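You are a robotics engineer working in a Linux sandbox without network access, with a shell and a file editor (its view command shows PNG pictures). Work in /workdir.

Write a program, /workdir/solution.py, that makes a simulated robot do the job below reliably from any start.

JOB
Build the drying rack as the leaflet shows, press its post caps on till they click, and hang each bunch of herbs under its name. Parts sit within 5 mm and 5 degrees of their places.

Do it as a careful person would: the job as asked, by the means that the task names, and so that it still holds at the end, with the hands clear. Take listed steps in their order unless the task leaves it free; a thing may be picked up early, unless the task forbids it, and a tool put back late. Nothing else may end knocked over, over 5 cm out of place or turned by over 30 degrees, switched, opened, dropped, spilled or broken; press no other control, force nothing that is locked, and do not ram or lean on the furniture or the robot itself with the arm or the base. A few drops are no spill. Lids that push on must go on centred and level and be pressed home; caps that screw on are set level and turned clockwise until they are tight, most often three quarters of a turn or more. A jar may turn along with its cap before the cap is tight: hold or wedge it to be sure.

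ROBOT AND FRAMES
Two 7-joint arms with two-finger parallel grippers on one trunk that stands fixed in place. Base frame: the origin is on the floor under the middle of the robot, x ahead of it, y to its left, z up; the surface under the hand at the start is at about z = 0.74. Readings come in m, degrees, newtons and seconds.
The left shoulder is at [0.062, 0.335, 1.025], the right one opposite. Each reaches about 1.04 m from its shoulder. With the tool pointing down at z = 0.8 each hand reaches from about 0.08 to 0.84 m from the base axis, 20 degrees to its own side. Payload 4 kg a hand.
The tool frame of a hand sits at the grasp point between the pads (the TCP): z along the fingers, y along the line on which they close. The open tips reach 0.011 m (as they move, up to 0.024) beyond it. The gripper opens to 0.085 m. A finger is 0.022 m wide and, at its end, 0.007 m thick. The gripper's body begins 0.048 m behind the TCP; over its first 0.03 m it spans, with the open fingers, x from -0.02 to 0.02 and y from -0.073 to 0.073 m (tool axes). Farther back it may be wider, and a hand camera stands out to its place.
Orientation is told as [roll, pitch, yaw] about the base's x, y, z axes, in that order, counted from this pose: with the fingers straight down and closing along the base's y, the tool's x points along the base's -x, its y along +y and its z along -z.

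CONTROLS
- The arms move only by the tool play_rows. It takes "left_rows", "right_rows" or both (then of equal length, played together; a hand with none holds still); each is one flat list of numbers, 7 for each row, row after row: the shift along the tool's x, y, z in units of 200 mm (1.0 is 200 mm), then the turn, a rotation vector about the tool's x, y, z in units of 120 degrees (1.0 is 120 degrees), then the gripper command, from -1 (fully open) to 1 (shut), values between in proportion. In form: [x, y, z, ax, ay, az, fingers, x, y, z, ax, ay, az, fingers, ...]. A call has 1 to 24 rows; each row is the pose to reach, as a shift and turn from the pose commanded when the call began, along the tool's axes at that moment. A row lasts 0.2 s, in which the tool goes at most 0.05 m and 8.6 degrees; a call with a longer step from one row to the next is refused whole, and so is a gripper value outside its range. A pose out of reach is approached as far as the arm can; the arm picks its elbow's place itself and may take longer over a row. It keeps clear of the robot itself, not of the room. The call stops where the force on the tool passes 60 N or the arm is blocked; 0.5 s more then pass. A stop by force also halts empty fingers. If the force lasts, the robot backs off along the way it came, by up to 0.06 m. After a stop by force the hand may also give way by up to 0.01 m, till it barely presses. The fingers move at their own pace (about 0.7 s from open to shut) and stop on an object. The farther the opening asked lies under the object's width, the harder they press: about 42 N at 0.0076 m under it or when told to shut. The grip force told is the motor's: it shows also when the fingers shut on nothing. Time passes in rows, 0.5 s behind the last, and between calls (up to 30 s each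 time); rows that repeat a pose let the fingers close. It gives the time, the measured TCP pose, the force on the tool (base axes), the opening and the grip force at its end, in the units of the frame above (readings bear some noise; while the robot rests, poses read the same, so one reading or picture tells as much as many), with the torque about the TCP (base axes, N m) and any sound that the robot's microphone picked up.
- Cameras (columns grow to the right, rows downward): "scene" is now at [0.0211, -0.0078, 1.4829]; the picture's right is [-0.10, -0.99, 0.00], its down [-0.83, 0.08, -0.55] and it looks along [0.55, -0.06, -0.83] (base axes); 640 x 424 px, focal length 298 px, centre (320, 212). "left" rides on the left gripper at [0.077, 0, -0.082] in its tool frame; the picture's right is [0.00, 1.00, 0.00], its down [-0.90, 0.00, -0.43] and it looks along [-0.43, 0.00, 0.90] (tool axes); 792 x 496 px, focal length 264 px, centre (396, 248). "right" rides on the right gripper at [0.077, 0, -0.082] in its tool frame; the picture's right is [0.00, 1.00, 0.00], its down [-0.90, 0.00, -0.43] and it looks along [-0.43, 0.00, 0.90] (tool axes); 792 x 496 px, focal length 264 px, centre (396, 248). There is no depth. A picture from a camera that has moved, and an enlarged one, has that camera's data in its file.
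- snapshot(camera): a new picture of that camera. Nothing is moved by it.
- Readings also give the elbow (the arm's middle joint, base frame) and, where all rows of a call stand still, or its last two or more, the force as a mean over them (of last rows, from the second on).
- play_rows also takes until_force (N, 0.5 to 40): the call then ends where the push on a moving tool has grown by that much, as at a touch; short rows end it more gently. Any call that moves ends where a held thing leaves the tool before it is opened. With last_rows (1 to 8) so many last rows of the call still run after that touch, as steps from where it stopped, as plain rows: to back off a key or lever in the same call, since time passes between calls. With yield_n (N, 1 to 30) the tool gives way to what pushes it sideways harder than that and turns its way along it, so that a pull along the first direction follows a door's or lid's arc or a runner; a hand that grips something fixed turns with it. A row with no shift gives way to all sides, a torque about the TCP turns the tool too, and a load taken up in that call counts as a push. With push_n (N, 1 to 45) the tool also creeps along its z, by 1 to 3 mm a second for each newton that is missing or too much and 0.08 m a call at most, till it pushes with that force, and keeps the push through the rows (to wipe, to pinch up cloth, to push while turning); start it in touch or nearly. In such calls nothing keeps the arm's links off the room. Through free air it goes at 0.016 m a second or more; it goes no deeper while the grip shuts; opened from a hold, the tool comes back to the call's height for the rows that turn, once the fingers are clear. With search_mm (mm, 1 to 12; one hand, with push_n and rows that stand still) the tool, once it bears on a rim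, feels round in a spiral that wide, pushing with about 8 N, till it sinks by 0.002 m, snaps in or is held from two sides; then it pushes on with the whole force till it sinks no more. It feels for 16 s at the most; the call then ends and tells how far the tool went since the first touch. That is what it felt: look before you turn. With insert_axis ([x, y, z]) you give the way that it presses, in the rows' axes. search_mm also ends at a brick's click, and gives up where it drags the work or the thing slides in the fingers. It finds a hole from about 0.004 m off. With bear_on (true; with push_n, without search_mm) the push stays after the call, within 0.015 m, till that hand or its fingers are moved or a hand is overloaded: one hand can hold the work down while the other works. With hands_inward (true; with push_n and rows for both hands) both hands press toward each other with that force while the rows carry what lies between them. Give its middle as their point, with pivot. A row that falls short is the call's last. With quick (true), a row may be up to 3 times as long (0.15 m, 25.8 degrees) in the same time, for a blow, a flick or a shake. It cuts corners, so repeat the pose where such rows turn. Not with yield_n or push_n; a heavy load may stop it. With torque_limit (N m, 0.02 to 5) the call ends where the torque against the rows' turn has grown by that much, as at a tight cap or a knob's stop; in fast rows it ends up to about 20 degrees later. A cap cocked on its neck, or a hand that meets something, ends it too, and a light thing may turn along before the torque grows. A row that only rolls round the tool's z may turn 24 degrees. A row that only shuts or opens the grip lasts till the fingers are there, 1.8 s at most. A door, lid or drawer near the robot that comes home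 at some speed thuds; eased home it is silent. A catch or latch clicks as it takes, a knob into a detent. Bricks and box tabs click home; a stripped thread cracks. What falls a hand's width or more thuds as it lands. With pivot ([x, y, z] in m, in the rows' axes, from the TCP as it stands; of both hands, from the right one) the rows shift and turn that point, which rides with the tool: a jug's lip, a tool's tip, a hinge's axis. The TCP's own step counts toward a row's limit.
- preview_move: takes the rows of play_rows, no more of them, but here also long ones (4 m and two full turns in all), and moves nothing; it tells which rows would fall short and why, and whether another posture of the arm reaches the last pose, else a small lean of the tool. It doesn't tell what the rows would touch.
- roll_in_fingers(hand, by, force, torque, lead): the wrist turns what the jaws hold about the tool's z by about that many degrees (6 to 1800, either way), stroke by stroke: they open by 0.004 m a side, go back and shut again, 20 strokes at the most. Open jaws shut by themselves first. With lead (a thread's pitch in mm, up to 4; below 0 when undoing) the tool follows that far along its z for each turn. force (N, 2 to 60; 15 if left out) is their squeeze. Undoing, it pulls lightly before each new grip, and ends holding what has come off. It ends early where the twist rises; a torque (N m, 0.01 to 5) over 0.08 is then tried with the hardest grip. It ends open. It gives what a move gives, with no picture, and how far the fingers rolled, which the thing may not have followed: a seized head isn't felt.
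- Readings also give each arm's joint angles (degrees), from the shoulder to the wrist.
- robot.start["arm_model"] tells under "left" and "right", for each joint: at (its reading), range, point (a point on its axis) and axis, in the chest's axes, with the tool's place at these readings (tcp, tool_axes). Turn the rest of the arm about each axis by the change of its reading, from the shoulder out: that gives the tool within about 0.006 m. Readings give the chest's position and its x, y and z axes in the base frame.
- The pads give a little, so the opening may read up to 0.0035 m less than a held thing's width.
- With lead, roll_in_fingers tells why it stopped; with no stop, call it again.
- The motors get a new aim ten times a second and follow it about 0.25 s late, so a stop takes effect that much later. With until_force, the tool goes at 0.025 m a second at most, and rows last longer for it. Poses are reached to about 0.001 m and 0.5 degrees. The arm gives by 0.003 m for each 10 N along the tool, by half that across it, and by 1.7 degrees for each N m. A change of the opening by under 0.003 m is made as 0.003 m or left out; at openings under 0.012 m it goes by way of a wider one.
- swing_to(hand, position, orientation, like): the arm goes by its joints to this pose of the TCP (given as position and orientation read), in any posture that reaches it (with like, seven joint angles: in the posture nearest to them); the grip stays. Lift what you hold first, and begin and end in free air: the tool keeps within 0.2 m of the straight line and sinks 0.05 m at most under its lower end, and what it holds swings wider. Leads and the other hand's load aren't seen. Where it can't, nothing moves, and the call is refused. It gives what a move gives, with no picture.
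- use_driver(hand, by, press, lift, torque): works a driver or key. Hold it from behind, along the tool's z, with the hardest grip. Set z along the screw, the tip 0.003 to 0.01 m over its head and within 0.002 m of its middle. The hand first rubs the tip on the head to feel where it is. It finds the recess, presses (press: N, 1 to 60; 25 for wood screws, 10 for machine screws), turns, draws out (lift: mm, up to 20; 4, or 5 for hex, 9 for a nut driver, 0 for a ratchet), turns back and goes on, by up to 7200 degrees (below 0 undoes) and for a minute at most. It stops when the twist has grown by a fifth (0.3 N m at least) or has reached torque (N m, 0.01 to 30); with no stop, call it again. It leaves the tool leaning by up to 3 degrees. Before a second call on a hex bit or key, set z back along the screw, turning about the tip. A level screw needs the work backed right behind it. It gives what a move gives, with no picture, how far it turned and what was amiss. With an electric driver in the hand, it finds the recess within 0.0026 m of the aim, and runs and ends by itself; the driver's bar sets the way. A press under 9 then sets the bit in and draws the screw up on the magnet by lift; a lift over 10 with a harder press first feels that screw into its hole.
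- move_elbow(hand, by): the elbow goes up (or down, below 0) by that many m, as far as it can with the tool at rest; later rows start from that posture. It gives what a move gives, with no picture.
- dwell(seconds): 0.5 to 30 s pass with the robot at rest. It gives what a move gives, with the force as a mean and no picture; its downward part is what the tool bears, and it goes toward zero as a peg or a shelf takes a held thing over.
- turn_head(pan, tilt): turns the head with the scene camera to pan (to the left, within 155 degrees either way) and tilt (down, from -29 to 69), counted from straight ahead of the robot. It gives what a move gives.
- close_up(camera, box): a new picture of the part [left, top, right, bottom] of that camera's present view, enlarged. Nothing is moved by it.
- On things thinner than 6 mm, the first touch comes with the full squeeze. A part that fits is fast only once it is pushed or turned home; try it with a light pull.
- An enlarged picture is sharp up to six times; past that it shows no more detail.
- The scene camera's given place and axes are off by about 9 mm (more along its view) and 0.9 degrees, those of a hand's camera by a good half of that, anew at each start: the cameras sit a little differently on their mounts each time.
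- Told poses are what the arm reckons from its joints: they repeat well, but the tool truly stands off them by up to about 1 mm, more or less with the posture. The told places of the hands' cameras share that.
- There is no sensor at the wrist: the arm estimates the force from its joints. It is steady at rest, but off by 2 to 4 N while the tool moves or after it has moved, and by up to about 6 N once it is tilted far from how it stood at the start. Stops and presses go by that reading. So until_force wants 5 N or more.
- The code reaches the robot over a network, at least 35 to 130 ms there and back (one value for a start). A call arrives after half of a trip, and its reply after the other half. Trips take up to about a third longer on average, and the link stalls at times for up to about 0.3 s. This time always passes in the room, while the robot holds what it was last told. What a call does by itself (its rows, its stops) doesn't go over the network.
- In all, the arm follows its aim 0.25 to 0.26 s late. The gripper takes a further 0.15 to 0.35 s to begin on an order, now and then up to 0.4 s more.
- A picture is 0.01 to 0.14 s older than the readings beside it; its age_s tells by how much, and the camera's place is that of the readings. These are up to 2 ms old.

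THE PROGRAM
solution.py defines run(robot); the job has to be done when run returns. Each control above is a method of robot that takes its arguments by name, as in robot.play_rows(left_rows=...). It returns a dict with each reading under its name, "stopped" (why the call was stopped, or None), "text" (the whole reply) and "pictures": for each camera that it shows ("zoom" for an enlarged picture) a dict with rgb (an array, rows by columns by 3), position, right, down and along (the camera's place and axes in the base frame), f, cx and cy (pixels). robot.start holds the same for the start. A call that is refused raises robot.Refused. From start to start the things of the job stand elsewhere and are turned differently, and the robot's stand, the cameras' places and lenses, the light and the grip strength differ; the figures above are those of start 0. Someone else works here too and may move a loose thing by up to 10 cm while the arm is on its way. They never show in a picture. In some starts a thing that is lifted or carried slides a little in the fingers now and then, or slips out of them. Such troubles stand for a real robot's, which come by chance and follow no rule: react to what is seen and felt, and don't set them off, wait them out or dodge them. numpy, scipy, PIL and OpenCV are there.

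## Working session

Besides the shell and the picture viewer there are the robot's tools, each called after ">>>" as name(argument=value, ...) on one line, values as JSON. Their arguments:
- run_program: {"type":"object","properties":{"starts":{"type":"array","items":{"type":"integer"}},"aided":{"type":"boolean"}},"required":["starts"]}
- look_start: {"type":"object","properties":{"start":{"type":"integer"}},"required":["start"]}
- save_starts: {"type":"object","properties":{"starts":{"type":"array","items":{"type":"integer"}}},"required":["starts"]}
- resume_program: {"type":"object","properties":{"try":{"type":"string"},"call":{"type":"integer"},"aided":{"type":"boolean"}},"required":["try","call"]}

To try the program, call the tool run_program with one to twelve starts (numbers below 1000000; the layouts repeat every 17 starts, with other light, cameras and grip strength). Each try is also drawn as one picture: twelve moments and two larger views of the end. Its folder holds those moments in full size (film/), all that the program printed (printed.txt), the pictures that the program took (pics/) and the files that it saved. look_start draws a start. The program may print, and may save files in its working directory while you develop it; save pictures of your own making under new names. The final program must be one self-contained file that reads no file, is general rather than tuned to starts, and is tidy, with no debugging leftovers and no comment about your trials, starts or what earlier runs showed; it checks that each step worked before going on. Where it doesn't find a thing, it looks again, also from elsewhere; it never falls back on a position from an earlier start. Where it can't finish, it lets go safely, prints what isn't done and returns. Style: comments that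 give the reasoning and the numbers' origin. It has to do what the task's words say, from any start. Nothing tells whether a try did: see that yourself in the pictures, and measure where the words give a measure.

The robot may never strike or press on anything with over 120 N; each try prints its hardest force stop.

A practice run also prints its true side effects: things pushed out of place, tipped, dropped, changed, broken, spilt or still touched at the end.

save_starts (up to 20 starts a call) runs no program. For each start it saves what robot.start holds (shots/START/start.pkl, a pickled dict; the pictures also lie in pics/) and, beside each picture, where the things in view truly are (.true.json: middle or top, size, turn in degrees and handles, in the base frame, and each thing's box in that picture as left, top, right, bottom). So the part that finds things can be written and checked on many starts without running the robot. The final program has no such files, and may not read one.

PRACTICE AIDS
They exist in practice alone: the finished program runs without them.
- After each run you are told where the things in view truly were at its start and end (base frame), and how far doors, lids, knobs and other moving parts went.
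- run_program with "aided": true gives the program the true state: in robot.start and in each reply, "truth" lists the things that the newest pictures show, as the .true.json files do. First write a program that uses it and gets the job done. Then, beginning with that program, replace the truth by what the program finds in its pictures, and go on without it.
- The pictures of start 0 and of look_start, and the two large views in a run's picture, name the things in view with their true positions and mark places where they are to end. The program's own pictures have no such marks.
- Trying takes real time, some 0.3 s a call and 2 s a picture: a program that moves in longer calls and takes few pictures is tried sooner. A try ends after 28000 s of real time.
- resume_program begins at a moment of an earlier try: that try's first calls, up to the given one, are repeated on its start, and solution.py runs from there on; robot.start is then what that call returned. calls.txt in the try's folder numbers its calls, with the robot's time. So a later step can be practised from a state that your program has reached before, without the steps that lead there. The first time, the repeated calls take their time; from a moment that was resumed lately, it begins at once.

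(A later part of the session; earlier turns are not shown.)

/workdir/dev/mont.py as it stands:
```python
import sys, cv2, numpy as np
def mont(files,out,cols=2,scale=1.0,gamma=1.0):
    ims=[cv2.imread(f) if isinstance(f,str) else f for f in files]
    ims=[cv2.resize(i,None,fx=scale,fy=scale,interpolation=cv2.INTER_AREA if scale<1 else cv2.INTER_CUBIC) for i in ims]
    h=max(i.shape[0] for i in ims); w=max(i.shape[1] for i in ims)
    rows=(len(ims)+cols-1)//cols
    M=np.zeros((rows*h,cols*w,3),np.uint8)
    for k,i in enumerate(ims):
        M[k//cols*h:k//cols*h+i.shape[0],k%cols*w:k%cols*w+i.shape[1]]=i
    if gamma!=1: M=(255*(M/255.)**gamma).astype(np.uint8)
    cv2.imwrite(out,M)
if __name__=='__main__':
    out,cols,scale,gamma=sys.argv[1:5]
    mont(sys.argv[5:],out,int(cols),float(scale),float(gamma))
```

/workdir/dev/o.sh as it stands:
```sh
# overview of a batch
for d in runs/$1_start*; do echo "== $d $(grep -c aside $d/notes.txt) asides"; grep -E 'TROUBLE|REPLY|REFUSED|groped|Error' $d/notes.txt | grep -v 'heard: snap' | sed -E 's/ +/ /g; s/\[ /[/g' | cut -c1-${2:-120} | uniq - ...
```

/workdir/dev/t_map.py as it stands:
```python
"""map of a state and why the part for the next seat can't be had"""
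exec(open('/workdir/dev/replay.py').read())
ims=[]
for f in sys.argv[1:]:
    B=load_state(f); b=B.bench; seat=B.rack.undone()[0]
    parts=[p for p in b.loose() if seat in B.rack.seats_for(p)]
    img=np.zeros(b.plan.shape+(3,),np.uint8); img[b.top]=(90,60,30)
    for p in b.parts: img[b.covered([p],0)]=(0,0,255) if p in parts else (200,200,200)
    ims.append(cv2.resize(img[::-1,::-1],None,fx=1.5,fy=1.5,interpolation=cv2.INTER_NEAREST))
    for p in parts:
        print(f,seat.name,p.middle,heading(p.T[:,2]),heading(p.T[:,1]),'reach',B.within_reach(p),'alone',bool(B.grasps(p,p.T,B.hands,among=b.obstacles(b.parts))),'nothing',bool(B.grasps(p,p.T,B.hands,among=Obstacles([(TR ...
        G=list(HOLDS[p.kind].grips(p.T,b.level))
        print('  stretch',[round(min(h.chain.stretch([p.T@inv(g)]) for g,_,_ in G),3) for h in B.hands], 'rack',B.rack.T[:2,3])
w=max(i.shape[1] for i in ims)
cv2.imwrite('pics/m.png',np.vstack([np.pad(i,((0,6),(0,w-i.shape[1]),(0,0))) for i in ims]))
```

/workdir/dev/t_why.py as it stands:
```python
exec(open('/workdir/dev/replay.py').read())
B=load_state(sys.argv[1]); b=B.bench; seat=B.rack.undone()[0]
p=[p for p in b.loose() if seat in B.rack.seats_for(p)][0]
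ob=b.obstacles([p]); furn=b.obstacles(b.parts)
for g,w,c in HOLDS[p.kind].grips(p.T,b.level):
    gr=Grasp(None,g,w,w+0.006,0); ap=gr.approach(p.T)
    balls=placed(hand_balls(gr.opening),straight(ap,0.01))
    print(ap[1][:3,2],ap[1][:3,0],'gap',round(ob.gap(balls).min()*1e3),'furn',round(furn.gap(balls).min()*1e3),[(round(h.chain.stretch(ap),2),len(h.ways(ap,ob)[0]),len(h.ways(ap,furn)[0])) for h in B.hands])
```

```bash
cd /workdir; python3 dev/t_map.py /tmp/fail_3.pkl; python3 dev/t_why.py /tmp/fail_3.pkl | cut -c1-150 | head -30
```

```text
/tmp/fail_3.pkl the right post [ 0.58 -0.    0.75] -91.68819518752046 -1.6881727127361126 reach False alone True nothing True
  stretch [np.float64(0.713), np.float64(0.693)] rack [ 0.65 -0.01]
[ 0.02  0.71 -0.71] [-0.02 -0.71 -0.71] gap -4 furn 11 [(np.float64(1.08), 0, 0), (np.float64(0.71), 10, 10)]
[ 0.02  0.61 -0.79] [-0.02 -0.79 -0.61] gap -4 furn 11 [(np.float64(1.04), 0, 0), (np.float64(0.72), 10, 10)]
[ 0.01  0.5  -0.87] [-0.03 -0.87 -0.5 ] gap -4 furn 11 [(np.float64(1.0), 0, 0), (np.float64(0.74), 10, 10)]
[ 0.01  0.38 -0.92] [-0.03 -0.92 -0.38] gap -4 furn 11 [(np.float64(0.96), 10, 10), (np.float64(0.76), 10, 10)]
[ 0.01  0.26 -0.97] [-0.03 -0.97 -0.26] gap -4 furn 10 [(np.float64(0.92), 10, 10), (np.float64(0.79), 10, 10)]
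[ 0.    0.13 -0.99] [-0.03 -0.99 -0.13] gap -4 furn 10 [(np.float64(0.88), 10, 10), (np.float64(0.82), 10, 10)]
[ 0.  0. -1.] [-0.03 -1.   -0.  ] gap -4 furn 9 [(np.float64(0.84), 10, 10), (np.float64(0.86), 10, 10)]
[-0.   -0.13 -0.99] [-0.03 -0.99  0.13] gap -4 furn 10 [(np.float64(0.81), 10, 10), (np.float64(0.91), 10, 10)]
[-0.01 -0.26 -0.97] [-0.03 -0.97  0.26] gap -4 furn 10 [(np.float64(0.78), 10, 10), (np.float64(0.95), 10, 10)]
[-0.01 -0.38 -0.92] [-0.03 -0.92  0.38] gap -4 furn 11 [(np.float64(0.75), 10, 10), (np.float64(1.0), 4, 4)]
[-0.01 -0.5  -0.87] [-0.03 -0.87  0.5 ] gap -4 furn 11 [(np.float64(0.74), 10, 10), (np.float64(1.04), 0, 0)]
[-0.02 -0.61 -0.79] [-0.02 -0.79  0.61] gap -4 furn 11 [(np.float64(0.73), 10, 10), (np.float64(1.08), 0, 0)]
[-0.02 -0.71 -0.71] [-0.02 -0.71  0.71] gap -4 furn 11 [(np.float64(0.72), 10, 10), (np.float64(1.13), 0, 0)]
[-0.02 -0.71 -0.71] [ 0.02  0.71 -0.71] gap -4 furn 11 [(np.float64(0.72), 10, 10), (np.float64(1.13), 0, 0)]
[-0.02 -0.61 -0.79] [ 0.02  0.79 -0.61] gap -4 furn 11 [(np.float64(0.73), 10, 10), (np.float64(1.08), 0, 0)]
[-0.01 -0.5  -0.87] [ 0.03  0.87 -0.5 ] gap -4 furn 11 [(np.float64(0.74), 10, 10), (np.float64(1.04), 0, 0)]
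[-0.01 -0.38 -0.92] [ 0.03  0.92 -0.38] gap -4 furn 11 [(np.float64(0.75), 10, 10), (np.float64(1.0), 5, 5)]
[-0.01 -0.26 -0.97] [ 0.03  0.97 -0.26] gap -4 furn 10 [(np.float64(0.78), 10, 10), (np.float64(0.95), 10, 10)]
[-0.   -0.13 -0.99] [ 0.03  0.99 -0.13] gap -4 furn 10 [(np.float64(0.81), 10, 10), (np.float64(0.91), 10, 10)]
[-0. -0. -1.] [ 0.03  1.   -0.  ] gap -4 furn 9 [(np.float64(0.84), 10, 10), (np.float64(0.86), 10, 10)]
[ 0.    0.13 -0.99] [0.03 0.99 0.13] gap -4 furn 10 [(np.float64(0.88), 10, 10), (np.float64(0.82), 10, 10)]
[ 0.01  0.26 -0.97] [0.03 0.97 0.26] gap -4 furn 10 [(np.float64(0.92), 10, 10), (np.float64(0.79), 10, 10)]
[ 0.01  0.38 -0.92] [0.03 0.92 0.38] gap -4 furn 11 [(np.float64(0.96), 10, 10), (np.float64(0.76), 10, 10)]
[ 0.01  0.5  -0.87] [0.03 0.87 0.5 ] gap -4 furn 11 [(np.float64(1.0), 0, 0), (np.float64(0.74), 10, 10)]
[ 0.02  0.61 -0.79] [0.02 0.79 0.61] gap -4 furn 11 [(np.float64(1.04), 0, 0), (np.float64(0.72), 10, 10)]
[ 0.02  0.71 -0.71] [0.02 0.71 0.71] gap -4 furn 11 [(np.float64(1.08), 0, 0), (np.float64(0.71), 10, 10)]
[ 0.02  0.71 -0.71] [-0.02 -0.71 -0.71] gap -3 furn 11 [(np.float64(1.02), 0, 0), (np.float64(0.73), 10, 10)]
[ 0.02  0.61 -0.79] [-0.02 -0.79 -0.61] gap -2 furn 11 [(np.float64(0.98), 10, 10), (np.float64(0.75), 10, 10)]
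[ 0.01  0.5  -0.87] [-0.03 -0.87 -0.5 ] gap -2 furn 11 [(np.float64(0.95), 10, 10), (np.float64(0.77), 10, 10)]
[ 0.01  0.38 -0.92] [-0.03 -0.92 -0.38] gap -2 furn 11 [(np.float64(0.91), 10, 10), (np.float64(0.8), 10, 10)]
```

View /workdir/pics/m.png

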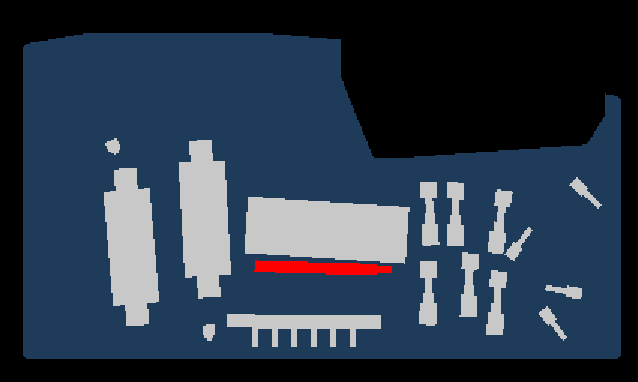

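>>> run_program(starts=[120,121,122,123,124,125,126,127,128,129,130,131])

```text
start 120: the program ran to its end; ended at 1205 s after 638 calls; force stops 0; side effects: none; picture: runs/033_start120/film.png
truly, at the start (base frame, m): rack base middle [0.574, -0.055, 0.757], turned -98.0 degrees; rack post middle [0.28, -0.065, 0.75], turned 92.0 degrees; drying screen middle [0.418, 0.188, 0.748], turned 0.0 degrees; wooden key middle [0.343, -0.523, 0.746], turned -57.0 degrees; wooden key middle [0.601, -0.583, 0.746], turned -46.0 degrees; rack post middle [0.339, -0.03, 0.75], turned 83.0 degrees; drying screen middle [0.453, 0.351, 0.748], turned -3.0 degrees; wooden key middle [0.527, -0.503, 0.746], turned 166.0 degrees; wooden key middle [0.647, -0.469, 0.746], turned -157.0 degrees; lavender bunch middle [0.532, -0.322, 0.752], turned -84.0 degrees; marigold bunch middle [0.354, -0.268, 0.752], turned -88.0 degrees; mint bunch middle [0.552, -0.396, 0.752], turned -87.0 degrees; rose bunch middle [0.374, -0.429, 0.752], turned -57.0 degrees; chamomile bunch middle [0.495, -0.258, 0.752], turned -93.0 degrees; cornflower bunch middle [0.34, -0.337, 0.752], turned -92.0 degrees; peg rail middle [0.424, -0.048, 0.749], turned -94.0 degrees
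truly, at the end (base frame, m): rack base middle [0.576, -0.055, 0.757], turned -98.0 degrees; rack post middle [0.556, -0.188, 0.879], turned 82.0 degrees; drying screen middle [0.576, -0.055, 0.852], turned -98.0 degrees; wooden key middle [0.552, -0.188, 0.838], turned -98.0 degrees; wooden key middle [0.591, 0.079, 0.838], turned -98.0 degrees; rack post middle [0.595, 0.078, 0.879], turned -98.0 degrees; drying screen middle [0.577, -0.055, 0.81], turned -98.0 degrees; wooden key middle [0.59, 0.079, 0.796], turned -98.0 degrees; wooden key middle [0.552, -0.188, 0.796], turned -98.0 degrees; lavender bunch middle [0.562, 0.045, 0.94], turned -98.0 degrees; marigold bunch middle [0.557, 0.007, 0.94], turned -98.0 degrees; mint bunch middle [0.551, -0.032, 0.94], turned -98.0 degrees; rose bunch middle [0.545, -0.071, 0.94], turned -98.0 degrees; chamomile bunch middle [0.539, -0.109, 0.94], turned -99.0 degrees; cornflower bunch middle [0.533, -0.148, 0.94], turned -99.0 degrees; peg rail middle [0.557, -0.053, 0.994], turned -98.0 degrees
The rack is built and the herbs are hung.
real 2078 cpu 253 calls 638 {'t': 1204.9, 'pics': 237, 'base': 0}

start 121: the program ran to its end; ended at 1336 s after 697 calls; force stops 0; side effects: none; picture: runs/033_start121/film.png
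truly, at the start (base frame, m): rack base middle [0.672, 0.048, 0.757], turned -90.0 degrees; rack post middle [0.382, 0.009, 0.75], turned 90.0 degrees; drying screen middle [0.532, 0.289, 0.748], turned 2.0 degrees; wooden key middle [0.752, -0.463, 0.746], turned 46.0 degrees; wooden key middle [0.623, -0.397, 0.746], turned -63.0 degrees; rack post middle [0.456, 0.082, 0.75], turned 90.0 degrees; drying screen middle [0.55, 0.408, 0.748], turned -1.0 degrees; wooden key middle [0.512, -0.456, 0.746], turned -27.0 degrees; wooden key middle [0.444, -0.369, 0.746], turned -5.0 degrees; lavender bunch middle [0.624, -0.222, 0.752], turned -86.0 degrees; marigold bunch middle [0.458, -0.167, 0.752], turned -87.0 degrees; mint bunch middle [0.67, -0.298, 0.752], turned -69.0 degrees; rose bunch middle [0.476, -0.297, 0.752], turned -95.0 degrees; chamomile bunch middle [0.625, -0.156, 0.752], turned -91.0 degrees; cornflower bunch middle [0.469, -0.224, 0.752], turned -88.0 degrees; peg rail middle [0.54, 0.031, 0.749], turned -96.0 degrees
truly, at the end (base frame, m): rack base middle [0.62, 0.046, 0.757], turned -91.0 degrees; rack post middle [0.619, -0.088, 0.879], turned 89.0 degrees; drying screen middle [0.621, 0.046, 0.852], turned -91.0 degrees; wooden key middle [0.614, -0.088, 0.838], turned -91.0 degrees; wooden key middle [0.617, 0.182, 0.838], turned -91.0 degrees; rack post middle [0.622, 0.182, 0.879], turned 89.0 degrees; drying screen middle [0.62, 0.046, 0.81], turned -91.0 degrees; wooden key middle [0.614, -0.089, 0.796], turned -91.0 degrees; wooden key middle [0.617, 0.182, 0.796], turned -91.0 degrees; lavender bunch middle [0.592, 0.144, 0.94], turned -91.0 degrees; marigold bunch middle [0.593, 0.105, 0.94], turned -90.0 degrees; mint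 bunch middle [0.592, 0.066, 0.94], turned -90.0 degrees; rose bunch middle [0.591, 0.027, 0.94], turned -91.0 degrees; chamomile bunch middle [0.591, -0.012, 0.94], turned -90.0 degrees; cornflower bunch middle [0.59, -0.051, 0.94], turned -91.0 degrees; peg rail middle [0.601, 0.046, 0.994], turned -91.0 degrees
The rack is built and the herbs are hung.
real 2293 cpu 255 calls 697 {'t': 1335.5, 'pics': 252, 'base': 0}

start 122: the program ran to its end; ended at 1301 s after 674 calls; force stops 0; side effects: none; picture: runs/033_start122/film.png
truly, at the start (base frame, m): rack base middle [0.664, -0.047, 0.757], turned -93.0 degrees; rack post middle [0.371, -0.065, 0.75], turned 90.0 degrees; drying screen middle [0.537, 0.189, 0.748], turned -3.0 degrees; wooden key middle [0.585, -0.451, 0.746], turned 104.0 degrees; wooden key middle [0.486, -0.57, 0.746], turned 142.0 degrees; rack post middle [0.421, -0.037, 0.75], turned 89.0 degrees; drying screen middle [0.629, 0.324, 0.748], turned 1.0 degrees; wooden key middle [0.636, -0.586, 0.746], turned -19.0 degrees; wooden key middle [0.387, -0.496, 0.746], turned 96.0 degrees; lavender bunch middle [0.628, -0.331, 0.752], turned -88.0 degrees; marigold bunch middle [0.444, -0.268, 0.752], turned -85.0 degrees; mint bunch middle [0.641, -0.397, 0.752], turned -88.0 degrees; rose bunch middle [0.492, -0.395, 0.752], turned -85.0 degrees; chamomile bunch middle [0.689, -0.244, 0.752], turned -91.0 degrees; cornflower bunch middle [0.473, -0.336, 0.752], turned -89.0 degrees; peg rail middle [0.517, -0.076, 0.749], turned -91.0 degrees
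truly, at the end (base frame, m): rack base middle [0.623, -0.048, 0.757], turned -94.0 degrees; rack post middle [0.614, -0.183, 0.879], turned 86.0 degrees; drying screen middle [0.622, -0.048, 0.852], turned -94.0 degrees; wooden key middle [0.61, -0.183, 0.838], turned -93.0 degrees; wooden key middle [0.627, 0.087, 0.796], turned -94.0 degrees; rack post middle [0.631, 0.087, 0.879], turned 86.0 degrees; drying screen middle [0.623, -0.048, 0.81], turned -94.0 degrees; wooden key middle [0.627, 0.087, 0.838], turned -94.0 degrees; wooden key middle [0.61, -0.182, 0.796], turned -94.0 degrees; lavender bunch middle [0.599, 0.051, 0.94], turned -94.0 degrees; marigold bunch middle [0.598, 0.012, 0.94], turned -94.0 degrees; mint bunch middle [0.596, -0.027, 0.94], turned -94.0 degrees; rose bunch middle [0.593, -0.066, 0.94], turned -93.0 degrees; chamomile bunch middle [0.591, -0.105, 0.94], turned -94.0 degrees; cornflower bunch middle [0.589, -0.144, 0.94], turned -94.0 degrees; peg rail middle [0.604, -0.047, 0.994], turned -94.0 degrees
The rack is built and the herbs are hung.
real 2257 cpu 270 calls 674 {'t': 1301.3, 'pics': 247, 'base': 0, 'troubles': 2}

start 123: the program ran to its end; ended at 1439 s after 705 calls; force stops 0; side effects: none; picture: runs/033_start123/film.png
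truly, at the start (base frame, m): rack base middle [0.625, -0.115, 0.757], turned -88.0 degrees; rack post middle [0.349, -0.135, 0.75], turned 87.0 degrees; drying screen middle [0.621, 0.145, 0.748], turned 3.0 degrees; wooden key middle [0.427, -0.54, 0.746], turned 179.0 degrees; wooden key middle [0.522, -0.498, 0.746], turned -87.0 degrees; rack post middle [0.4, -0.12, 0.75], turned 89.0 degrees; drying screen middle [0.514, 0.28, 0.748], turned -6.0 degrees; wooden key middle [0.49, -0.632, 0.746], turned -123.0 degrees; wooden key middle [0.599, -0.613, 0.746], turned -173.0 degrees; lavender bunch middle [0.6, -0.371, 0.752], turned -97.0 degrees; marigold bunch middle [0.438, -0.303, 0.752], turned -90.0 degrees; mint bunch middle [0.583, -0.439, 0.752], turned -86.0 degrees; rose bunch middle [0.416, -0.441, 0.752], turned -83.0 degrees; chamomile bunch middle [0.587, -0.314, 0.752], turned -88.0 degrees; cornflower bunch middle [0.41, -0.376, 0.752], turned -95.0 degrees; peg rail middle [0.476, -0.083, 0.749], turned -88.0 degrees
truly, at the end (base frame, m): rack base middle [0.594, -0.091, 0.757], turned -88.0 degrees; rack post middle [0.598, -0.226, 0.879], turned 92.0 degrees; drying screen middle [0.595, -0.09, 0.81], turned 92.0 degrees; wooden key middle [0.585, 0.044, 0.796], turned -89.0 degrees; wooden key middle [0.593, -0.226, 0.838], turned -89.0 degrees; rack post middle [0.59, 0.044, 0.879], turned 92.0 degrees; drying screen middle [0.595, -0.09, 0.852], turned 91.0 degrees; wooden key middle [0.585, 0.045, 0.838], turned -89.0 degrees; wooden key middle [0.593, -0.225, 0.796], turned -88.0 degrees; lavender bunch middle [0.562, 0.006, 0.94], turned -88.0 degrees; marigold bunch middle [0.564, -0.033, 0.94], turned -88.0 degrees; mint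 bunch middle [0.565, -0.072, 0.94], turned -88.0 degrees; rose bunch middle [0.566, -0.111, 0.94], turned -89.0 degrees; chamomile bunch middle [0.567, -0.15, 0.94], turned -88.0 degrees; cornflower bunch middle [0.568, -0.189, 0.94], turned -89.0 degrees; peg rail middle [0.575, -0.091, 0.994], turned -88.0 degrees
The rack is built and the herbs are hung.
real 2396 cpu 286 calls 705 {'t': 1438.6, 'pics': 255, 'base': 0, 'troubles': 1}

start 124: the program ran to its end; ended at 1340 s after 702 calls; force stops 0; side effects: none; picture: runs/033_start124/film.png
truly, at the start (base frame, m): rack base middle [0.794, 0.055, 0.757], turned -81.0 degrees; rack post middle [0.497, 0.096, 0.75], turned 90.0 degrees; drying screen middle [0.683, 0.297, 0.748], turned 1.0 degrees; wooden key middle [0.644, -0.309, 0.746], turned -155.0 degrees; wooden key middle [0.587, -0.453, 0.746], turned -8.0 degrees; rack post middle [0.548, 0.023, 0.75], turned 95.0 degrees; drying screen middle [0.663, 0.413, 0.748], turned 0.0 degrees; wooden key middle [0.837, -0.387, 0.746], turned -78.0 degrees; wooden key middle [0.741, -0.394, 0.746], turned -86.0 degrees; lavender bunch middle [0.772, -0.228, 0.752], turned -84.0 degrees; marigold bunch middle [0.555, -0.171, 0.752], turned -87.0 degrees; mint bunch middle [0.76, -0.282, 0.752], turned -90.0 degrees; rose bunch middle [0.542, -0.322, 0.752], turned -119.0 degrees; chamomile bunch middle [0.724, -0.166, 0.752], turned -94.0 degrees; cornflower bunch middle [0.595, -0.229, 0.752], turned -84.0 degrees; peg rail middle [0.641, 0.032, 0.749], turned -90.0 degrees
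truly, at the end (base frame, m): rack base middle [0.634, 0.031, 0.757], turned -86.0 degrees; rack post middle [0.642, -0.104, 0.879], turned 94.0 degrees; drying screen middle [0.634, 0.032, 0.81], turned -87.0 degrees; wooden key middle [0.62, 0.165, 0.796], turned -87.0 degrees; wooden key middle [0.621, 0.165, 0.838], turned -87.0 degrees; rack post middle [0.625, 0.165, 0.879], turned 94.0 degrees; drying screen middle [0.633, 0.032, 0.852], turned -86.0 degrees; wooden key middle [0.637, -0.104, 0.838], turned -86.0 degrees; wooden key middle [0.637, -0.104, 0.796], turned -85.0 degrees; lavender bunch middle [0.599, 0.127, 0.94], turned -87.0 degrees; marigold bunch middle [0.602, 0.088, 0.94], turned -87.0 degrees; mint bunch middle [0.604, 0.049, 0.94], turned -87.0 degrees; rose bunch middle [0.607, 0.01, 0.94], turned -87.0 degrees; chamomile bunch middle [0.609, -0.029, 0.94], turned -86.0 degrees; cornflower bunch middle [0.611, -0.068, 0.94], turned -87.0 degrees; peg rail middle [0.615, 0.03, 0.994], turned -87.0 degrees
The rack is built and the herbs are hung.
real 2345 cpu 266 calls 702 {'t': 1340.4, 'pics': 250, 'base': 0, 'troubles': 2}

start 125: the program ran to its end; ended at 1210 s after 630 calls; force stops 0; side effects: none; picture: runs/033_start125/film.png
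truly, at the start (base frame, m): rack base middle [0.616, -0.056, 0.757], turned -102.0 degrees; rack post middle [0.324, -0.044, 0.75], turned 89.0 degrees; drying screen middle [0.553, 0.183, 0.748], turned -1.0 degrees; wooden key middle [0.36, -0.526, 0.746], turned -131.0 degrees; wooden key middle [0.458, -0.489, 0.746], turned -179.0 degrees; rack post middle [0.406, -0.038, 0.75], turned 82.0 degrees; drying screen middle [0.706, 0.331, 0.748], turned -8.0 degrees; wooden key middle [0.497, -0.585, 0.746], turned -139.0 degrees; wooden key middle [0.565, -0.538, 0.746], turned -8.0 degrees; lavender bunch middle [0.63, -0.332, 0.752], turned -89.0 degrees; marigold bunch middle [0.447, -0.25, 0.752], turned -90.0 degrees; mint bunch middle [0.564, -0.423, 0.752], turned -118.0 degrees; rose bunch middle [0.391, -0.4, 0.752], turned -75.0 degrees; chamomile bunch middle [0.639, -0.275, 0.752], turned -92.0 degrees; cornflower bunch middle [0.4, -0.303, 0.752], turned -86.0 degrees; peg rail middle [0.481, -0.05, 0.749], turned -90.0 degrees
truly, at the end (base frame, m): rack base middle [0.617, -0.056, 0.757], turned -102.0 degrees; rack post middle [0.588, -0.187, 0.879], turned 78.0 degrees; drying screen middle [0.615, -0.056, 0.81], turned -102.0 degrees; wooden key middle [0.583, -0.186, 0.838], turned -102.0 degrees; wooden key middle [0.641, 0.077, 0.796], turned -102.0 degrees; rack post middle [0.645, 0.076, 0.879], turned 78.0 degrees; drying screen middle [0.617, -0.055, 0.852], turned -102.0 degrees; wooden key middle [0.583, -0.186, 0.796], turned -102.0 degrees; wooden key middle [0.641, 0.077, 0.838], turned -102.0 degrees; lavender bunch middle [0.61, 0.046, 0.94], turned -103.0 degrees; marigold bunch middle [0.602, 0.008, 0.94], turned -103.0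 degrees; mint bunch middle [0.593, -0.03, 0.94], turned -102.0 degrees; rose bunch middle [0.585, -0.068, 0.94], turned -102.0 degrees; chamomile bunch middle [0.576, -0.106, 0.94], turned -102.0 degrees; cornflower bunch middle [0.568, -0.145, 0.94], turned -102.0 degrees; peg rail middle [0.598, -0.051, 0.994], turned -102.0 degrees
The rack is built and the herbs are hung.
real 2131 cpu 258 calls 630 {'t': 1210.0, 'pics': 242, 'base': 0, 'troubles': 1}

start 126: the program ran to its end; ended at 1291 s after 684 calls; force stops 0; side effects: none; picture: runs/033_start126/film.png
truly, at the start (base frame, m): rack base middle [0.712, -0.009, 0.757], turned -93.0 degrees; rack post middle [0.448, -0.012, 0.75], turned 92.0 degrees; drying screen middle [0.676, 0.234, 0.748], turned -177.0 degrees; wooden key middle [0.531, -0.484, 0.746], turned -10.0 degrees; wooden key middle [0.724, -0.531, 0.746], turned 138.0 degrees; rack post middle [0.493, -0.018, 0.75], turned 90.0 degrees; drying screen middle [0.62, 0.381, 0.748], turned 5.0 degrees; wooden key middle [0.464, -0.464, 0.746], turned 127.0 degrees; wooden key middle [0.639, -0.445, 0.746], turned -131.0 degrees; lavender bunch middle [0.682, -0.267, 0.752], turned -91.0 degrees; marigold bunch middle [0.525, -0.212, 0.752], turned -91.0 degrees; mint bunch middle [0.666, -0.355, 0.752], turned -98.0 degrees; rose bunch middle [0.506, -0.35, 0.752], turned -92.0 degrees; chamomile bunch middle [0.684, -0.215, 0.752], turned -87.0 degrees; cornflower bunch middle [0.541, -0.295, 0.752], turned -92.0 degrees; peg rail middle [0.576, -0.014, 0.749], turned -91.0 degrees
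truly, at the end (base frame, m): rack base middle [0.644, -0.013, 0.757], turned -94.0 degrees; rack post middle [0.654, 0.122, 0.879], turned 86.0 degrees; drying screen middle [0.644, -0.012, 0.852], turned -95.0 degrees; wooden key middle [0.649, 0.122, 0.838], turned -94.0 degrees; wooden key middle [0.629, -0.148, 0.838], turned -94.0 degrees; rack post middle [0.633, -0.148, 0.879], turned 86.0 degrees; drying screen middle [0.645, -0.012, 0.81], turned -94.0 degrees; wooden key middle [0.649, 0.122, 0.796], turned -93.0 degrees; wooden key middle [0.629, -0.148, 0.796], turned -94.0 degrees; lavender bunch middle [0.623, 0.087, 0.94], turned -95.0 degrees; marigold bunch middle [0.621, 0.048, 0.94], turned -95.0 degrees; mint bunch middle [0.617, 0.009, 0.94], turned -95.0 degrees; rose bunch middle [0.614, -0.029, 0.94], turned -95.0 degrees; chamomile bunch middle [0.611, -0.068, 0.94], turned -95.0 degrees; cornflower bunch middle [0.607, -0.107, 0.94], turned -95.0 degrees; peg rail middle [0.625, -0.011, 0.994], turned -95.0 degrees
The rack is built and the herbs are hung.
real 2238 cpu 262 calls 684 {'t': 1290.5, 'pics': 247, 'base': 0, 'troubles': 2}

start 127: the program ran to its end; ended at 1384 s after 727 calls; force stops 0; side effects: none; picture: runs/033_start127/film.png
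truly, at the start (base frame, m): rack base middle [0.577, 0.044, 0.757], turned -96.0 degrees; rack post middle [0.295, 0.066, 0.75], turned 99.0 degrees; drying screen middle [0.524, 0.283, 0.748], turned -1.0 degrees; wooden key middle [0.329, -0.485, 0.746], turned -154.0 degrees; wooden key middle [0.272, -0.163, 0.746], turned 53.0 degrees; rack post middle [0.353, 0.05, 0.75], turned 90.0 degrees; drying screen middle [0.458, 0.448, 0.748], turned -2.0 degrees; wooden key middle [0.383, -0.415, 0.746], turned -101.0 degrees; wooden key middle [0.565, -0.378, 0.746], turned -110.0 degrees; lavender bunch middle [0.582, -0.22, 0.752], turned -85.0 degrees; marigold bunch middle [0.386, -0.161, 0.752], turned -90.0 degrees; mint bunch middle [0.565, -0.284, 0.752], turned -80.0 degrees; rose bunch middle [0.376, -0.287, 0.752], turned -79.0 degrees; chamomile bunch middle [0.549, -0.166, 0.752], turned -91.0 degrees; cornflower bunch middle [0.385, -0.219, 0.752], turned -90.0 degrees; peg rail middle [0.428, 0.034, 0.749], turned -93.0 degrees
truly, at the end (base frame, m): rack base middle [0.577, 0.044, 0.757], turned -96.0 degrees; rack post middle [0.564, -0.09, 0.879], turned 84.0 degrees; drying screen middle [0.576, 0.044, 0.852], turned -96.0 degrees; wooden key middle [0.586, 0.179, 0.838], turned -96.0 degrees; wooden key middle [0.559, -0.09, 0.796], turned -96.0 degrees; rack post middle [0.59, 0.178, 0.879], turned 84.0 degrees; drying screen middle [0.576, 0.045, 0.81], turned -96.0 degrees; wooden key middle [0.559, -0.09, 0.838], turned -96.0 degrees; wooden key middle [0.586, 0.179, 0.796], turned -96.0 degrees; lavender bunch middle [0.559, 0.144, 0.94], turned -96.0 degrees; marigold bunch middle [0.555, 0.105, 0.94], turned -96.0 degrees;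 mint bunch middle [0.55, 0.066, 0.94], turned -96.0 degrees; rose bunch middle [0.546, 0.028, 0.94], turned -96.0 degrees; chamomile bunch middle [0.543, -0.011, 0.94], turned -96.0 degrees; cornflower bunch middle [0.54, -0.05, 0.94], turned -96.0 degrees; peg rail middle [0.558, 0.046, 0.994], turned -96.0 degrees
The rack is built and the herbs are hung.
real 2401 cpu 279 calls 727 {'t': 1384.4, 'pics': 271, 'base': 0, 'troubles': 2}

start 128: the program ran to its end; ended at 1477 s after 809 calls; force stops 0; side effects: none; picture: runs/033_start128/film.png
truly, at the start (base frame, m): rack base middle [0.711, 0.079, 0.757], turned -3.0 degrees; rack post middle [0.341, 0.03, 0.75], turned 87.0 degrees; drying screen middle [0.47, 0.237, 0.748], turned -4.0 degrees; wooden key middle [0.517, -0.452, 0.746], turned 164.0 degrees; wooden key middle [0.365, -0.48, 0.746], turned 140.0 degrees; rack post middle [0.391, 0.006, 0.75], turned 88.0 degrees; drying screen middle [0.483, 0.356, 0.748], turned 0.0 degrees; wooden key middle [0.363, -0.411, 0.746], turned -98.0 degrees; wooden key middle [0.618, -0.415, 0.746], turned -70.0 degrees; lavender bunch middle [0.568, -0.263, 0.752], turned -90.0 degrees; marigold bunch middle [0.445, -0.193, 0.752], turned -89.0 degrees; mint bunch middle [0.571, -0.337, 0.752], turned -91.0 degrees; rose bunch middle [0.384, -0.341, 0.752], turned -98.0 degrees; chamomile bunch middle [0.601, -0.183, 0.752], turned -109.0 degrees; cornflower bunch middle [0.404, -0.261, 0.752], turned -100.0 degrees; peg rail middle [0.483, 0.013, 0.749], turned -91.0 degrees
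truly, at the end (base frame, m): rack base middle [0.673, 0.009, 0.757], turned -72.0 degrees; rack post middle [0.716, -0.119, 0.879], turned 18.0 degrees; drying screen middle [0.47, 0.237, 0.748], turned -4.0 degrees; wooden key middle [0.625, 0.134, 0.796], turned -70.0 degrees; wooden key middle [0.493, -0.433, 0.746], turned 139.0 degrees; rack post middle [0.63, 0.136, 0.879], turned 108.0 degrees; drying screen middle [0.483, 0.356, 0.748], turned 0.0 degrees; wooden key middle [0.363, -0.411, 0.746], turned -98.0 degrees; wooden key middle [0.618, -0.415, 0.746], turned -70.0 degrees; lavender bunch middle [0.568, -0.263, 0.752], turned -90.0 degrees; marigold bunch middle [0.445, -0.193, 0.752], turned -89.0 degrees; mint bunch middle [0.571, -0.337, 0.752], turned -91.0 degrees; rose bunch middle [0.384, -0.341, 0.752], turned -98.0 degrees; chamomile bunch middle [0.601, -0.183, 0.752], turned -109.0 degrees; cornflower bunch middle [0.404, -0.261, 0.752], turned -100.0 degrees; peg rail middle [0.483, 0.013, 0.749], turned -91.0 degrees
Gave up: the lower right key won't go home. Not done: the lower right key, the lower screen, the upper left key, the upper right key, the upper screen, the rail, the left cap, the right cap, the bunch for peg 1, the bunch for peg 2, the bunch for peg 3, the bunch for peg 4, the bunch for peg 5, the bunch for peg 6.
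real 2602 cpu 376 calls 809 {'t': 1477.4, 'pics': 323, 'base': 0, 'troubles': 10}

start 129: the program ran to its end; ended at 1333 s after 711 calls; force stops 0; side effects: none; picture: runs/033_start129/film.png
truly, at the start (base frame, m): rack base middle [0.705, -0.02, 0.757], turned 166.0 degrees; rack post middle [0.339, -0.08, 0.75], turned 94.0 degrees; drying screen middle [0.478, 0.171, 0.748], turned 5.0 degrees; wooden key middle [0.39, -0.575, 0.746], turned 140.0 degrees; wooden key middle [0.362, -0.451, 0.746], turned -45.0 degrees; rack post middle [0.391, -0.038, 0.75], turned 93.0 degrees; drying screen middle [0.525, 0.305, 0.748], turned -2.0 degrees; wooden key middle [0.6, -0.481, 0.746], turned -96.0 degrees; wooden key middle [0.492, -0.499, 0.746], turned 34.0 degrees; lavender bunch middle [0.603, -0.326, 0.752], turned -80.0 degrees; marigold bunch middle [0.415, -0.262, 0.752], turned -102.0 degrees; mint bunch middle [0.67, -0.413, 0.752], turned -76.0 degrees; rose bunch middle [0.488, -0.389, 0.752], turned -92.0 degrees; chamomile bunch middle [0.599, -0.248, 0.752], turned -88.0 degrees; cornflower bunch middle [0.416, -0.332, 0.752], turned -83.0 degrees; peg rail middle [0.582, -0.159, 0.749], turned 0.0 degrees
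truly, at the end (base frame, m): rack base middle [0.636, -0.029, 0.757], turned -99.0 degrees; rack post middle [0.615, -0.162, 0.879], turned 81.0 degrees; drying screen middle [0.637, -0.03, 0.81], turned -99.0 degrees; wooden key middle [0.653, 0.105, 0.796], turned -99.0 degrees; wooden key middle [0.653, 0.105, 0.838], turned -99.0 degrees; rack post middle [0.658, 0.104, 0.879], turned 81.0 degrees; drying screen middle [0.637, -0.028, 0.852], turned -100.0 degrees; wooden key middle [0.611, -0.161, 0.796], turned -99.0 degrees; wooden key middle [0.61, -0.161, 0.838], turned -99.0 degrees; lavender bunch middle [0.623, 0.072, 0.94], turned -99.0 degrees; marigold bunch middle [0.618, 0.033, 0.94], turned -99.0 degrees; mint bunch middle [0.612, -0.005, 0.94], turned -99.0 degrees; rose bunch middle [0.605, -0.044, 0.94], turned -99.0 degrees; chamomile bunch middle [0.599, -0.082, 0.94], turned -99.0 degrees; cornflower bunch middle [0.594, -0.121, 0.94], turned -99.0 degrees; peg rail middle [0.618, -0.026, 0.994], turned -99.0 degrees
The rack is built and the herbs are hung.
real 2310 cpu 259 calls 711 {'t': 1333.2, 'pics': 257, 'base': 0, 'troubles': 5}

start 130: the program ran to its end; ended at 1377 s after 727 calls; force stops 0; side effects: none; picture: runs/033_start130/film.png
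truly, at the start (base frame, m): rack base middle [0.734, -0.001, 0.757], turned -14.0 degrees; rack post middle [0.361, -0.019, 0.75], turned 92.0 degrees; drying screen middle [0.484, 0.183, 0.748], turned 2.0 degrees; wooden key middle [0.355, -0.547, 0.746], turned 40.0 degrees; wooden key middle [0.561, -0.563, 0.746], turned -30.0 degrees; rack post middle [0.403, -0.05, 0.75], turned 90.0 degrees; drying screen middle [0.504, 0.307, 0.748], turned -1.0 degrees; wooden key middle [0.634, -0.52, 0.746], turned -176.0 degrees; wooden key middle [0.456, -0.519, 0.746], turned 134.0 degrees; lavender bunch middle [0.637, -0.328, 0.752], turned -90.0 degrees; marigold bunch middle [0.425, -0.25, 0.752], turned -91.0 degrees; mint bunch middle [0.644, -0.419, 0.752], turned -85.0 degrees; rose bunch middle [0.439, -0.371, 0.752], turned -89.0 degrees; chamomile bunch middle [0.657, -0.199, 0.752], turned -122.0 degrees; cornflower bunch middle [0.422, -0.314, 0.752], turned -88.0 degrees; peg rail middle [0.492, -0.041, 0.749], turned 80.0 degrees
truly, at the end (base frame, m): rack base middle [0.637, 0.025, 0.757], turned -84.0 degrees; rack post middle [0.623, 0.159, 0.879], turned 96.0 degrees; drying screen middle [0.638, 0.026, 0.81], turned 96.0 degrees; wooden key middle [0.619, 0.159, 0.838], turned -84.0 degrees; wooden key middle [0.646, -0.11, 0.838], turned -84.0 degrees; rack post middle [0.65, -0.109, 0.879], turned 96.0 degrees; drying screen middle [0.638, 0.025, 0.852], turned -84.0 degrees; wooden key middle [0.619, 0.159, 0.796], turned -84.0 degrees; wooden key middle [0.646, -0.109, 0.796], turned -84.0 degrees; lavender bunch middle [0.599, 0.12, 0.94], turned -84.0 degrees; marigold bunch middle [0.604, 0.081, 0.94], turned -84.0 degrees;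 mint bunch middle [0.607, 0.042, 0.94], turned -84.0 degrees; rose bunch middle [0.612, 0.003, 0.94], turned -84.0 degrees; chamomile bunch middle [0.615, -0.036, 0.94], turned -84.0 degrees; cornflower bunch middle [0.618, -0.074, 0.94], turned -84.0 degrees; peg rail middle [0.619, 0.024, 0.994], turned -84.0 degrees
The rack is built and the herbs are hung.
real 2298 cpu 262 calls 727 {'t': 1377.0, 'pics': 254, 'base': 0}

start 131: the program ran to its end; ended at 1443 s after 730 calls; force stops 0; side effects: none; picture: runs/033_start131/film.png
truly, at the start (base frame, m): rack base middle [0.774, 0.092, 0.757], turned -88.0 degrees; rack post middle [0.498, 0.105, 0.75], turned 82.0 degrees; drying screen middle [0.666, 0.349, 0.748], turned 0.0 degrees; wooden key middle [0.631, -0.373, 0.746], turned -143.0 degrees; wooden key middle [0.705, -0.352, 0.746], turned -5.0 degrees; rack post middle [0.553, 0.1, 0.75], turned 90.0 degrees; drying screen middle [0.655, 0.459, 0.748], turned 0.0 degrees; wooden key middle [0.567, -0.407, 0.746], turned 175.0 degrees; wooden key middle [0.597, -0.295, 0.746], turned 109.0 degrees; lavender bunch middle [0.743, -0.178, 0.752], turned -83.0 degrees; marigold bunch middle [0.575, -0.111, 0.752], turned -97.0 degrees; mint bunch middle [0.79, -0.244, 0.752], turned -95.0 degrees; rose bunch middle [0.586, -0.23, 0.752], turned -91.0 degrees; chamomile bunch middle [0.724, -0.119, 0.752], turned -92.0 degrees; cornflower bunch middle [0.579, -0.171, 0.752], turned -87.0 degrees; peg rail middle [0.636, 0.105, 0.749], turned -80.0 degrees
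truly, at the end (base frame, m): rack base middle [0.596, 0.081, 0.757], turned -93.0 degrees; rack post middle [0.603, 0.216, 0.879], turned 87.0 degrees; drying screen middle [0.595, 0.081, 0.81], turned -93.0 degrees; wooden key middle [0.585, -0.053, 0.796], turned -93.0 degrees; wooden key middle [0.599, 0.217, 0.838], turned -93.0 degrees; rack post middle [0.589, -0.053, 0.879], turned 87.0 degrees; drying screen middle [0.597, 0.083, 0.852], turned -93.0 degrees; wooden key middle [0.598, 0.217, 0.796], turned -93.0 degrees; wooden key middle [0.585, -0.053, 0.838], turned -93.0 degrees; lavender bunch middle [0.573, 0.181, 0.94], turned -93.0 degrees; marigold bunch middle [0.571, 0.142, 0.94], turned -93.0 degrees; mint bunch middle [0.57, 0.103, 0.94], turned -93.0 degrees; rose bunch middle [0.568, 0.064, 0.94], turned -92.0 degrees; chamomile bunch middle [0.565, 0.025, 0.94], turned -93.0 degrees; cornflower bunch middle [0.563, -0.014, 0.94], turned -93.0 degrees; peg rail middle [0.578, 0.083, 0.994], turned -93.0 degrees
The rack is built and the herbs are hung.
real 2380 cpu 258 calls 730 {'t': 1443.3, 'pics': 259, 'base': 0}
```

```bash
cd /workdir; bash dev/o.sh 033 110; cat dev/f.sh
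```

```text
== runs/033_start120 0 asides
== runs/033_start121 3 asides
== runs/033_start122 2 asides
1 [53 138s] TROUBLE the post is not where it lay
1 [280 574s] REPLY stopped in row 1 (right hand): the held thing left the tool; the commanded pose is now the me
1 [280 574s] TROUBLE the key slipped out of the right hand
== runs/033_start123 4 asides
1 [588 1173s] TROUBLE the bunch is not where it lay
== runs/033_start124 1 asides
1 [49 124s] TROUBLE the fingers met something on their way to the post
1 [101 228s] TROUBLE the post is not where it lay
2 [502 963s] REFUSED it found no way there; nothing moved
== runs/033_start125 1 asides
1 [211 435s] TROUBLE the rack has been moved
== runs/033_start126 3 asides
1 [38 103s] TROUBLE the base is not where it lay
1 [384 732s] TROUBLE the cap does not lie as it seemed to
== runs/033_start127 2 asides
1 [339 689s] TROUBLE the screen sits too askew in the fingers
1 [359 735s] TROUBLE the rack has been moved
== runs/033_start128 7 asides
1 [80 187s] REPLY heard: thud | stopped in row 6 (right hand): the held thing left the tool; the commanded pose 
1 [80 187s] TROUBLE the post slipped out of the right hand
5 [198 396s] TROUBLE the lower right key won't go home
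1 [547 1024s] TROUBLE the key is not where it lay
3 [619 1140s] TROUBLE the lower right key won't go home
== runs/033_start129 2 asides
1 [24 73s] REPLY stopped in row 7 (left hand): the held thing left the tool; the commanded pose is now the measu
1 [24 73s] TROUBLE the rail slipped out of the left hand
1 [241 494s] TROUBLE the key is not where it lay
1 [302 606s] REPLY stopped in row 6 (right hand): the held thing left the tool; the commanded pose is now the me
1 [302 606s] TROUBLE the key slipped out of the right hand
1 [422 819s] TROUBLE the cap does not lie as it seemed to
1 [474 904s] REPLY heard: thud | stopped in row 12 (left hand): the held thing left the tool; the commanded pose
1 [474 904s] TROUBLE the cap slipped out of the left hand
== runs/033_start130 1 asides
== runs/033_start131 6 asides
1 [107 281s] REPLY the right tool went since the first touch: [-0.0054, 0.0002, -0.0302] | stopped in row 1 (rig
1 [109 281s] groped -0.04 [-0.39 -0.48 0.04]
1 [521 1040s] REFUSED it found no way there; nothing moved
f () 
{ 
    awk -v a=$2 -v b=$3 '{n=substr($1,2)+0} n>=a && n<=b' runs/$1/notes.txt | grep -vE ' rows |CHECKPOINT' | sed -E 's/ +/ /g; s/\[ /[/g' | cut -c1-${4:-150}
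}
```

```bash
cd /workdir; grep -nE 'CHECKPOINT|TROUBLE|fill|aside|confirm post|holds|took|others' runs/033_start128/notes.txt | sed -E 's/ +/ /g; s/\[ /[/g' | cut -c1-170 | head -70
```

```text
1:[0 0s] CHECKPOINT 0
28:[24 74s] took base 44.1 19.4 [0.4 -0.1 -0.4]
32:[33 95s] fill the left post right 2.78 [0.39 0.01 0.75]
35:[40 116s] others 22.67 [18.73 16.34 9.93 7.53]
36:[40 116s] confirm post 0.94 0.95 74 [-0.59 -0.09 0.04 -0.1 0. -0. ]
37:[43 122s] took post 19.9 18.1 [-2.4 -0.1 0.5]
38:[44 122s] confirm post 0.95 0.98 59 [-0.63 0.01 0.44 -0.15 0.04 -0. ]
39:[45 125s] CHECKPOINT 0
53:[68 160s] holds the left post 0.81 191 0.62 [-0.2 0.03 -0.76 -0.16 -0.07 -0.35]
54:[68 160s] CHECKPOINT 1
55:[68 160s] fill the right post right 3.11 [0.34 0.03 0.75]
58:[74 177s] others 29.23 [28.94 26.55 19.2 16.89]
59:[74 177s] confirm post 0.96 0.97 74 [-0.24 0.23 -0.79 -0.05 -0. 0. ]
60:[77 183s] took post 19.9 19.4 [-0.5 -1.2 1.6]
61:[78 183s] confirm post 0.98 1.0 58 [-0.74 -0.07 0.85 -0.11 0.04 0. ]
62:[79 185s] CHECKPOINT 1
65:[80 187s] TROUBLE the post slipped out of the right hand
66:[80 187s] CHECKPOINT 1
69:[83 192s] fill the right post left 3.06 [0.4 0.06 0.75]
72:[87 204s] others 24.64 [24.54 24.24 17.08 14.94]
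73:[87 204s] confirm post 0.96 0.99 70 [-0.46 -0.11 -0.43 -0.05 -0.01 0. ]
74:[90 210s] took post 19.9 18.7 [-0.1 -0.6 1.8]
75:[91 210s] confirm post 0.92 0.98 55 [-0.28 -0.4 1.3 -0.18 0.01 0. ]
76:[92 212s] CHECKPOINT 1
90:[113 245s] holds the right post 0.81 216 0.65 [0.64 -0.16 0.16 -0. -0.05 0.11]
91:[113 245s] CHECKPOINT 2
92:[113 245s] fill the lower left key right 1.54 [0.51 -0.45 0.74]
96:[120 264s] took key 19.9 18.0 [-0.5 -1.3 1.8]
98:[122 266s] CHECKPOINT 2
112:[142 303s] holds the lower left key 0.8 197 0.81 [0.31 -1.32 0.05 2.29 0.99 -0.59]
113:[142 303s] CHECKPOINT 3
114:[142 303s] fill the lower right key right 1.25 [0.36 -0.48 0.74]
118:[149 319s] took key 19.9 18.5 [-1.1 0.1 2.7]
120:[151 321s] CHECKPOINT 3
149:[198 396s] TROUBLE the lower right key won't go home
150:[198 396s] CHECKPOINT 3
180:[251 483s] TROUBLE the lower right key won't go home
181:[251 483s] CHECKPOINT 3
183:[251 483s] aside key 1 2.7 [0.49 -0.49 0.74]
191:[266 522s] took base 44.1 18.5 [0.5 -0.4 2. ]
195:[273 532s] fill the lower right key right 1.49 [0.49 -0.49 0.74]
199:[281 552s] took key 19.9 18.7 [0.4 1.5 4.3]
201:[283 554s] CHECKPOINT 3
235:[337 636s] TROUBLE the lower right key won't go home
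236:[337 636s] CHECKPOINT 3
238:[337 636s] aside key 1 2.75 [0.49 -0.49 0.74]
246:[352 675s] took base 44.1 19.2 [1. -0.4 1.3]
250:[359 685s] fill the lower right key right 1.5 [0.49 -0.49 0.74]
254:[367 706s] took key 19.9 18.9 [-0.1 -0.2 2.2]
256:[369 708s] CHECKPOINT 3
290:[425 793s] TROUBLE the lower right key won't go home
291:[425 793s] CHECKPOINT 3
293:[425 793s] aside key 1 2.52 [0.49 -0.49 0.74]
300:[437 826s] others 39.87 [63.2]
302:[440 832s] took base 44.1 19.0 [1. -0.3 2.7]
306:[447 842s] fill the lower right key right 1.43 [0.49 -0.49 0.74]
310:[455 862s] took key 19.9 19.4 [1.4 0.6 2.8]
312:[457 864s] CHECKPOINT 3
346:[514 952s] TROUBLE the lower right key won't go home
347:[514 952s] CHECKPOINT 3
349:[514 952s] aside key 1 2.5 [0.49 -0.49 0.74]
356:[526 985s] others 46.02 [56.63]
358:[529 991s] took base 44.1 18.6 [0.2 1.3 3. ]
362:[536 1001s] fill the lower right key right 1.45 [0.49 -0.49 0.74]
366:[544 1021s] took key 12.1 0.0 [1.4 -0.8 3. ]
367:[547 1024s] others -34.83 [-34.84 -43.02 -43.95 -44.86]
368:[547 1024s] others -34.83 []
370:[547 1024s] TROUBLE the key is not where it lay
371:[547 1024s] CHECKPOINT 3
374:[550 1033s] fill the lower right key right 1.32 [0.43 -0.44 0.74]
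```

```bash
cd /workdir; . dev/f.sh; f 033_start128 79 113; ls runs/033_start128/pics | head -50 | tr '\n' ' '; cat dev/pic.py; python3 dev/pic.py pics/m.png 0.6 3 033_start128:74,83,87,91,96,97,112,113
```

```text
[80 187s] REPLY heard: thud | stopped in row 6 (right hand): the held thing left the tool; the commanded pose is now the measured one
[80 187s] TROUBLE the post slipped out of the right hand
[83 192s] post [0.66 0.56 0.49 0.4 0.31 0.26]
[83 192s] fill the right post left 3.06 [0.4 0.06 0.75]
[87 204s] others 24.64 [24.54 24.24 17.08 14.94]
[87 204s] confirm post 0.96 0.99 70 [-0.46 -0.11 -0.43 -0.05 -0.01 0. ]
[90 210s] took post 19.9 18.7 [-0.1 -0.6 1.8]
[91 210s] confirm post 0.92 0.98 55 [-0.28 -0.4 1.3 -0.18 0.01 0. ]
[95 224s] watch 70 [0.15 0.95 -0.29]
[96 224s] rack 0 0.85 247 [2.31 1.92 -0.43 0.14 0.02 0.18]
[98 224s] measure 2 0.82 0.62 116 [-0.21 -0.03 1.02 0.55 -0.12 0.46] [0.55 0.31 0.22 0.02 -0.05 0.24] [0.61 0.27 -0.71]
[102 230s] measure 2 0.77 0.64 118 [0.09 0.08 -0.12 -0.3 0.08 -0.38] [0.13 0.01 -0.33 0.05 0. -0.14] [0.67 0.16 -0.63]
[102 230s] aim 12.0 [0.81 -0.56 -0. ]
[104 236s] pushed 20.0 20.09 [1.7 0.5 0.4]
[106 236s] measure 2 0.81 0.62 152 [0.07 -0.05 -0.05 -0.21 0.06 -0.17] [-0.13 0.11 -0.05 -0.12 -0.01 0.02] [0.6 -0.03 -0.67]
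[106 236s] reach 22.0 19.82 [0.2 0.32 -19.82]
[107 241s] pushed -2.0 -1.24 [0.8 0.8 2.7]
[109 241s] measure 2 0.75 0.6 179 [0.08 0.11 0. 0.1 0.05 -0.08] [-0.47 0.16 0.04 0. 0.05 -0.05] [0.83 -0.01 -0.55]
[109 241s] reach 0.0 -0.4 [0.16 0.5 0.4 ]
[113 245s] holds the right post 0.81 216 0.65 [0.64 -0.16 0.16 -0. -0.05 0.11]
[113 245s] fill the lower left key right 1.54 [0.51 -0.45 0.74]
000_left.json 000_left.png 000_right.json 000_right.png 000_scene.json 000_scene.png 002_scene.json 002_scene.png 004_right.json 004_right.png 009_left.json 009_left.png 013_right.json 013_right.png 017_left.json 017_left.png 021_zoom.json 021_zoom.png 027_zoom.json 027_zoom.png 032_left.json 032_left.png 043_left.json 043_left.png 053_right.json 053_right.png 057_right.json 057_right.png 066_left.json 066_left.png 067_right.json 067_right.png 068_zoom.json 068_zoom.png 071_right.json 071_right.png 072_zoom.json 072_zoom.png 077_right.json 077_right.png 078_zoom.json 078_zoom.png 081_right.json 081_right.png 082_zoom.json 082_zoom.png 085_zoom.json 085_zoom.png 086_zoom.json 086_zoom.png """pic.py out scale cols run:call ... : montage of the pictures taken at these calls"""
exec(open('/workdir/dev/replay.py').read())
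fs=[]
for a in sys.argv[4:]:
    d,c=a.split(':'); P=pictures_of('/workdir/runs/'+d)
    for k in c.split(','): fs.append(P[int(k)]['file'])
os.system(f'python3 /workdir/dev/mont.py {sys.argv[1]} {sys.argv[3]} {sys.argv[2]} 0.8 '+' '.join(fs))
```

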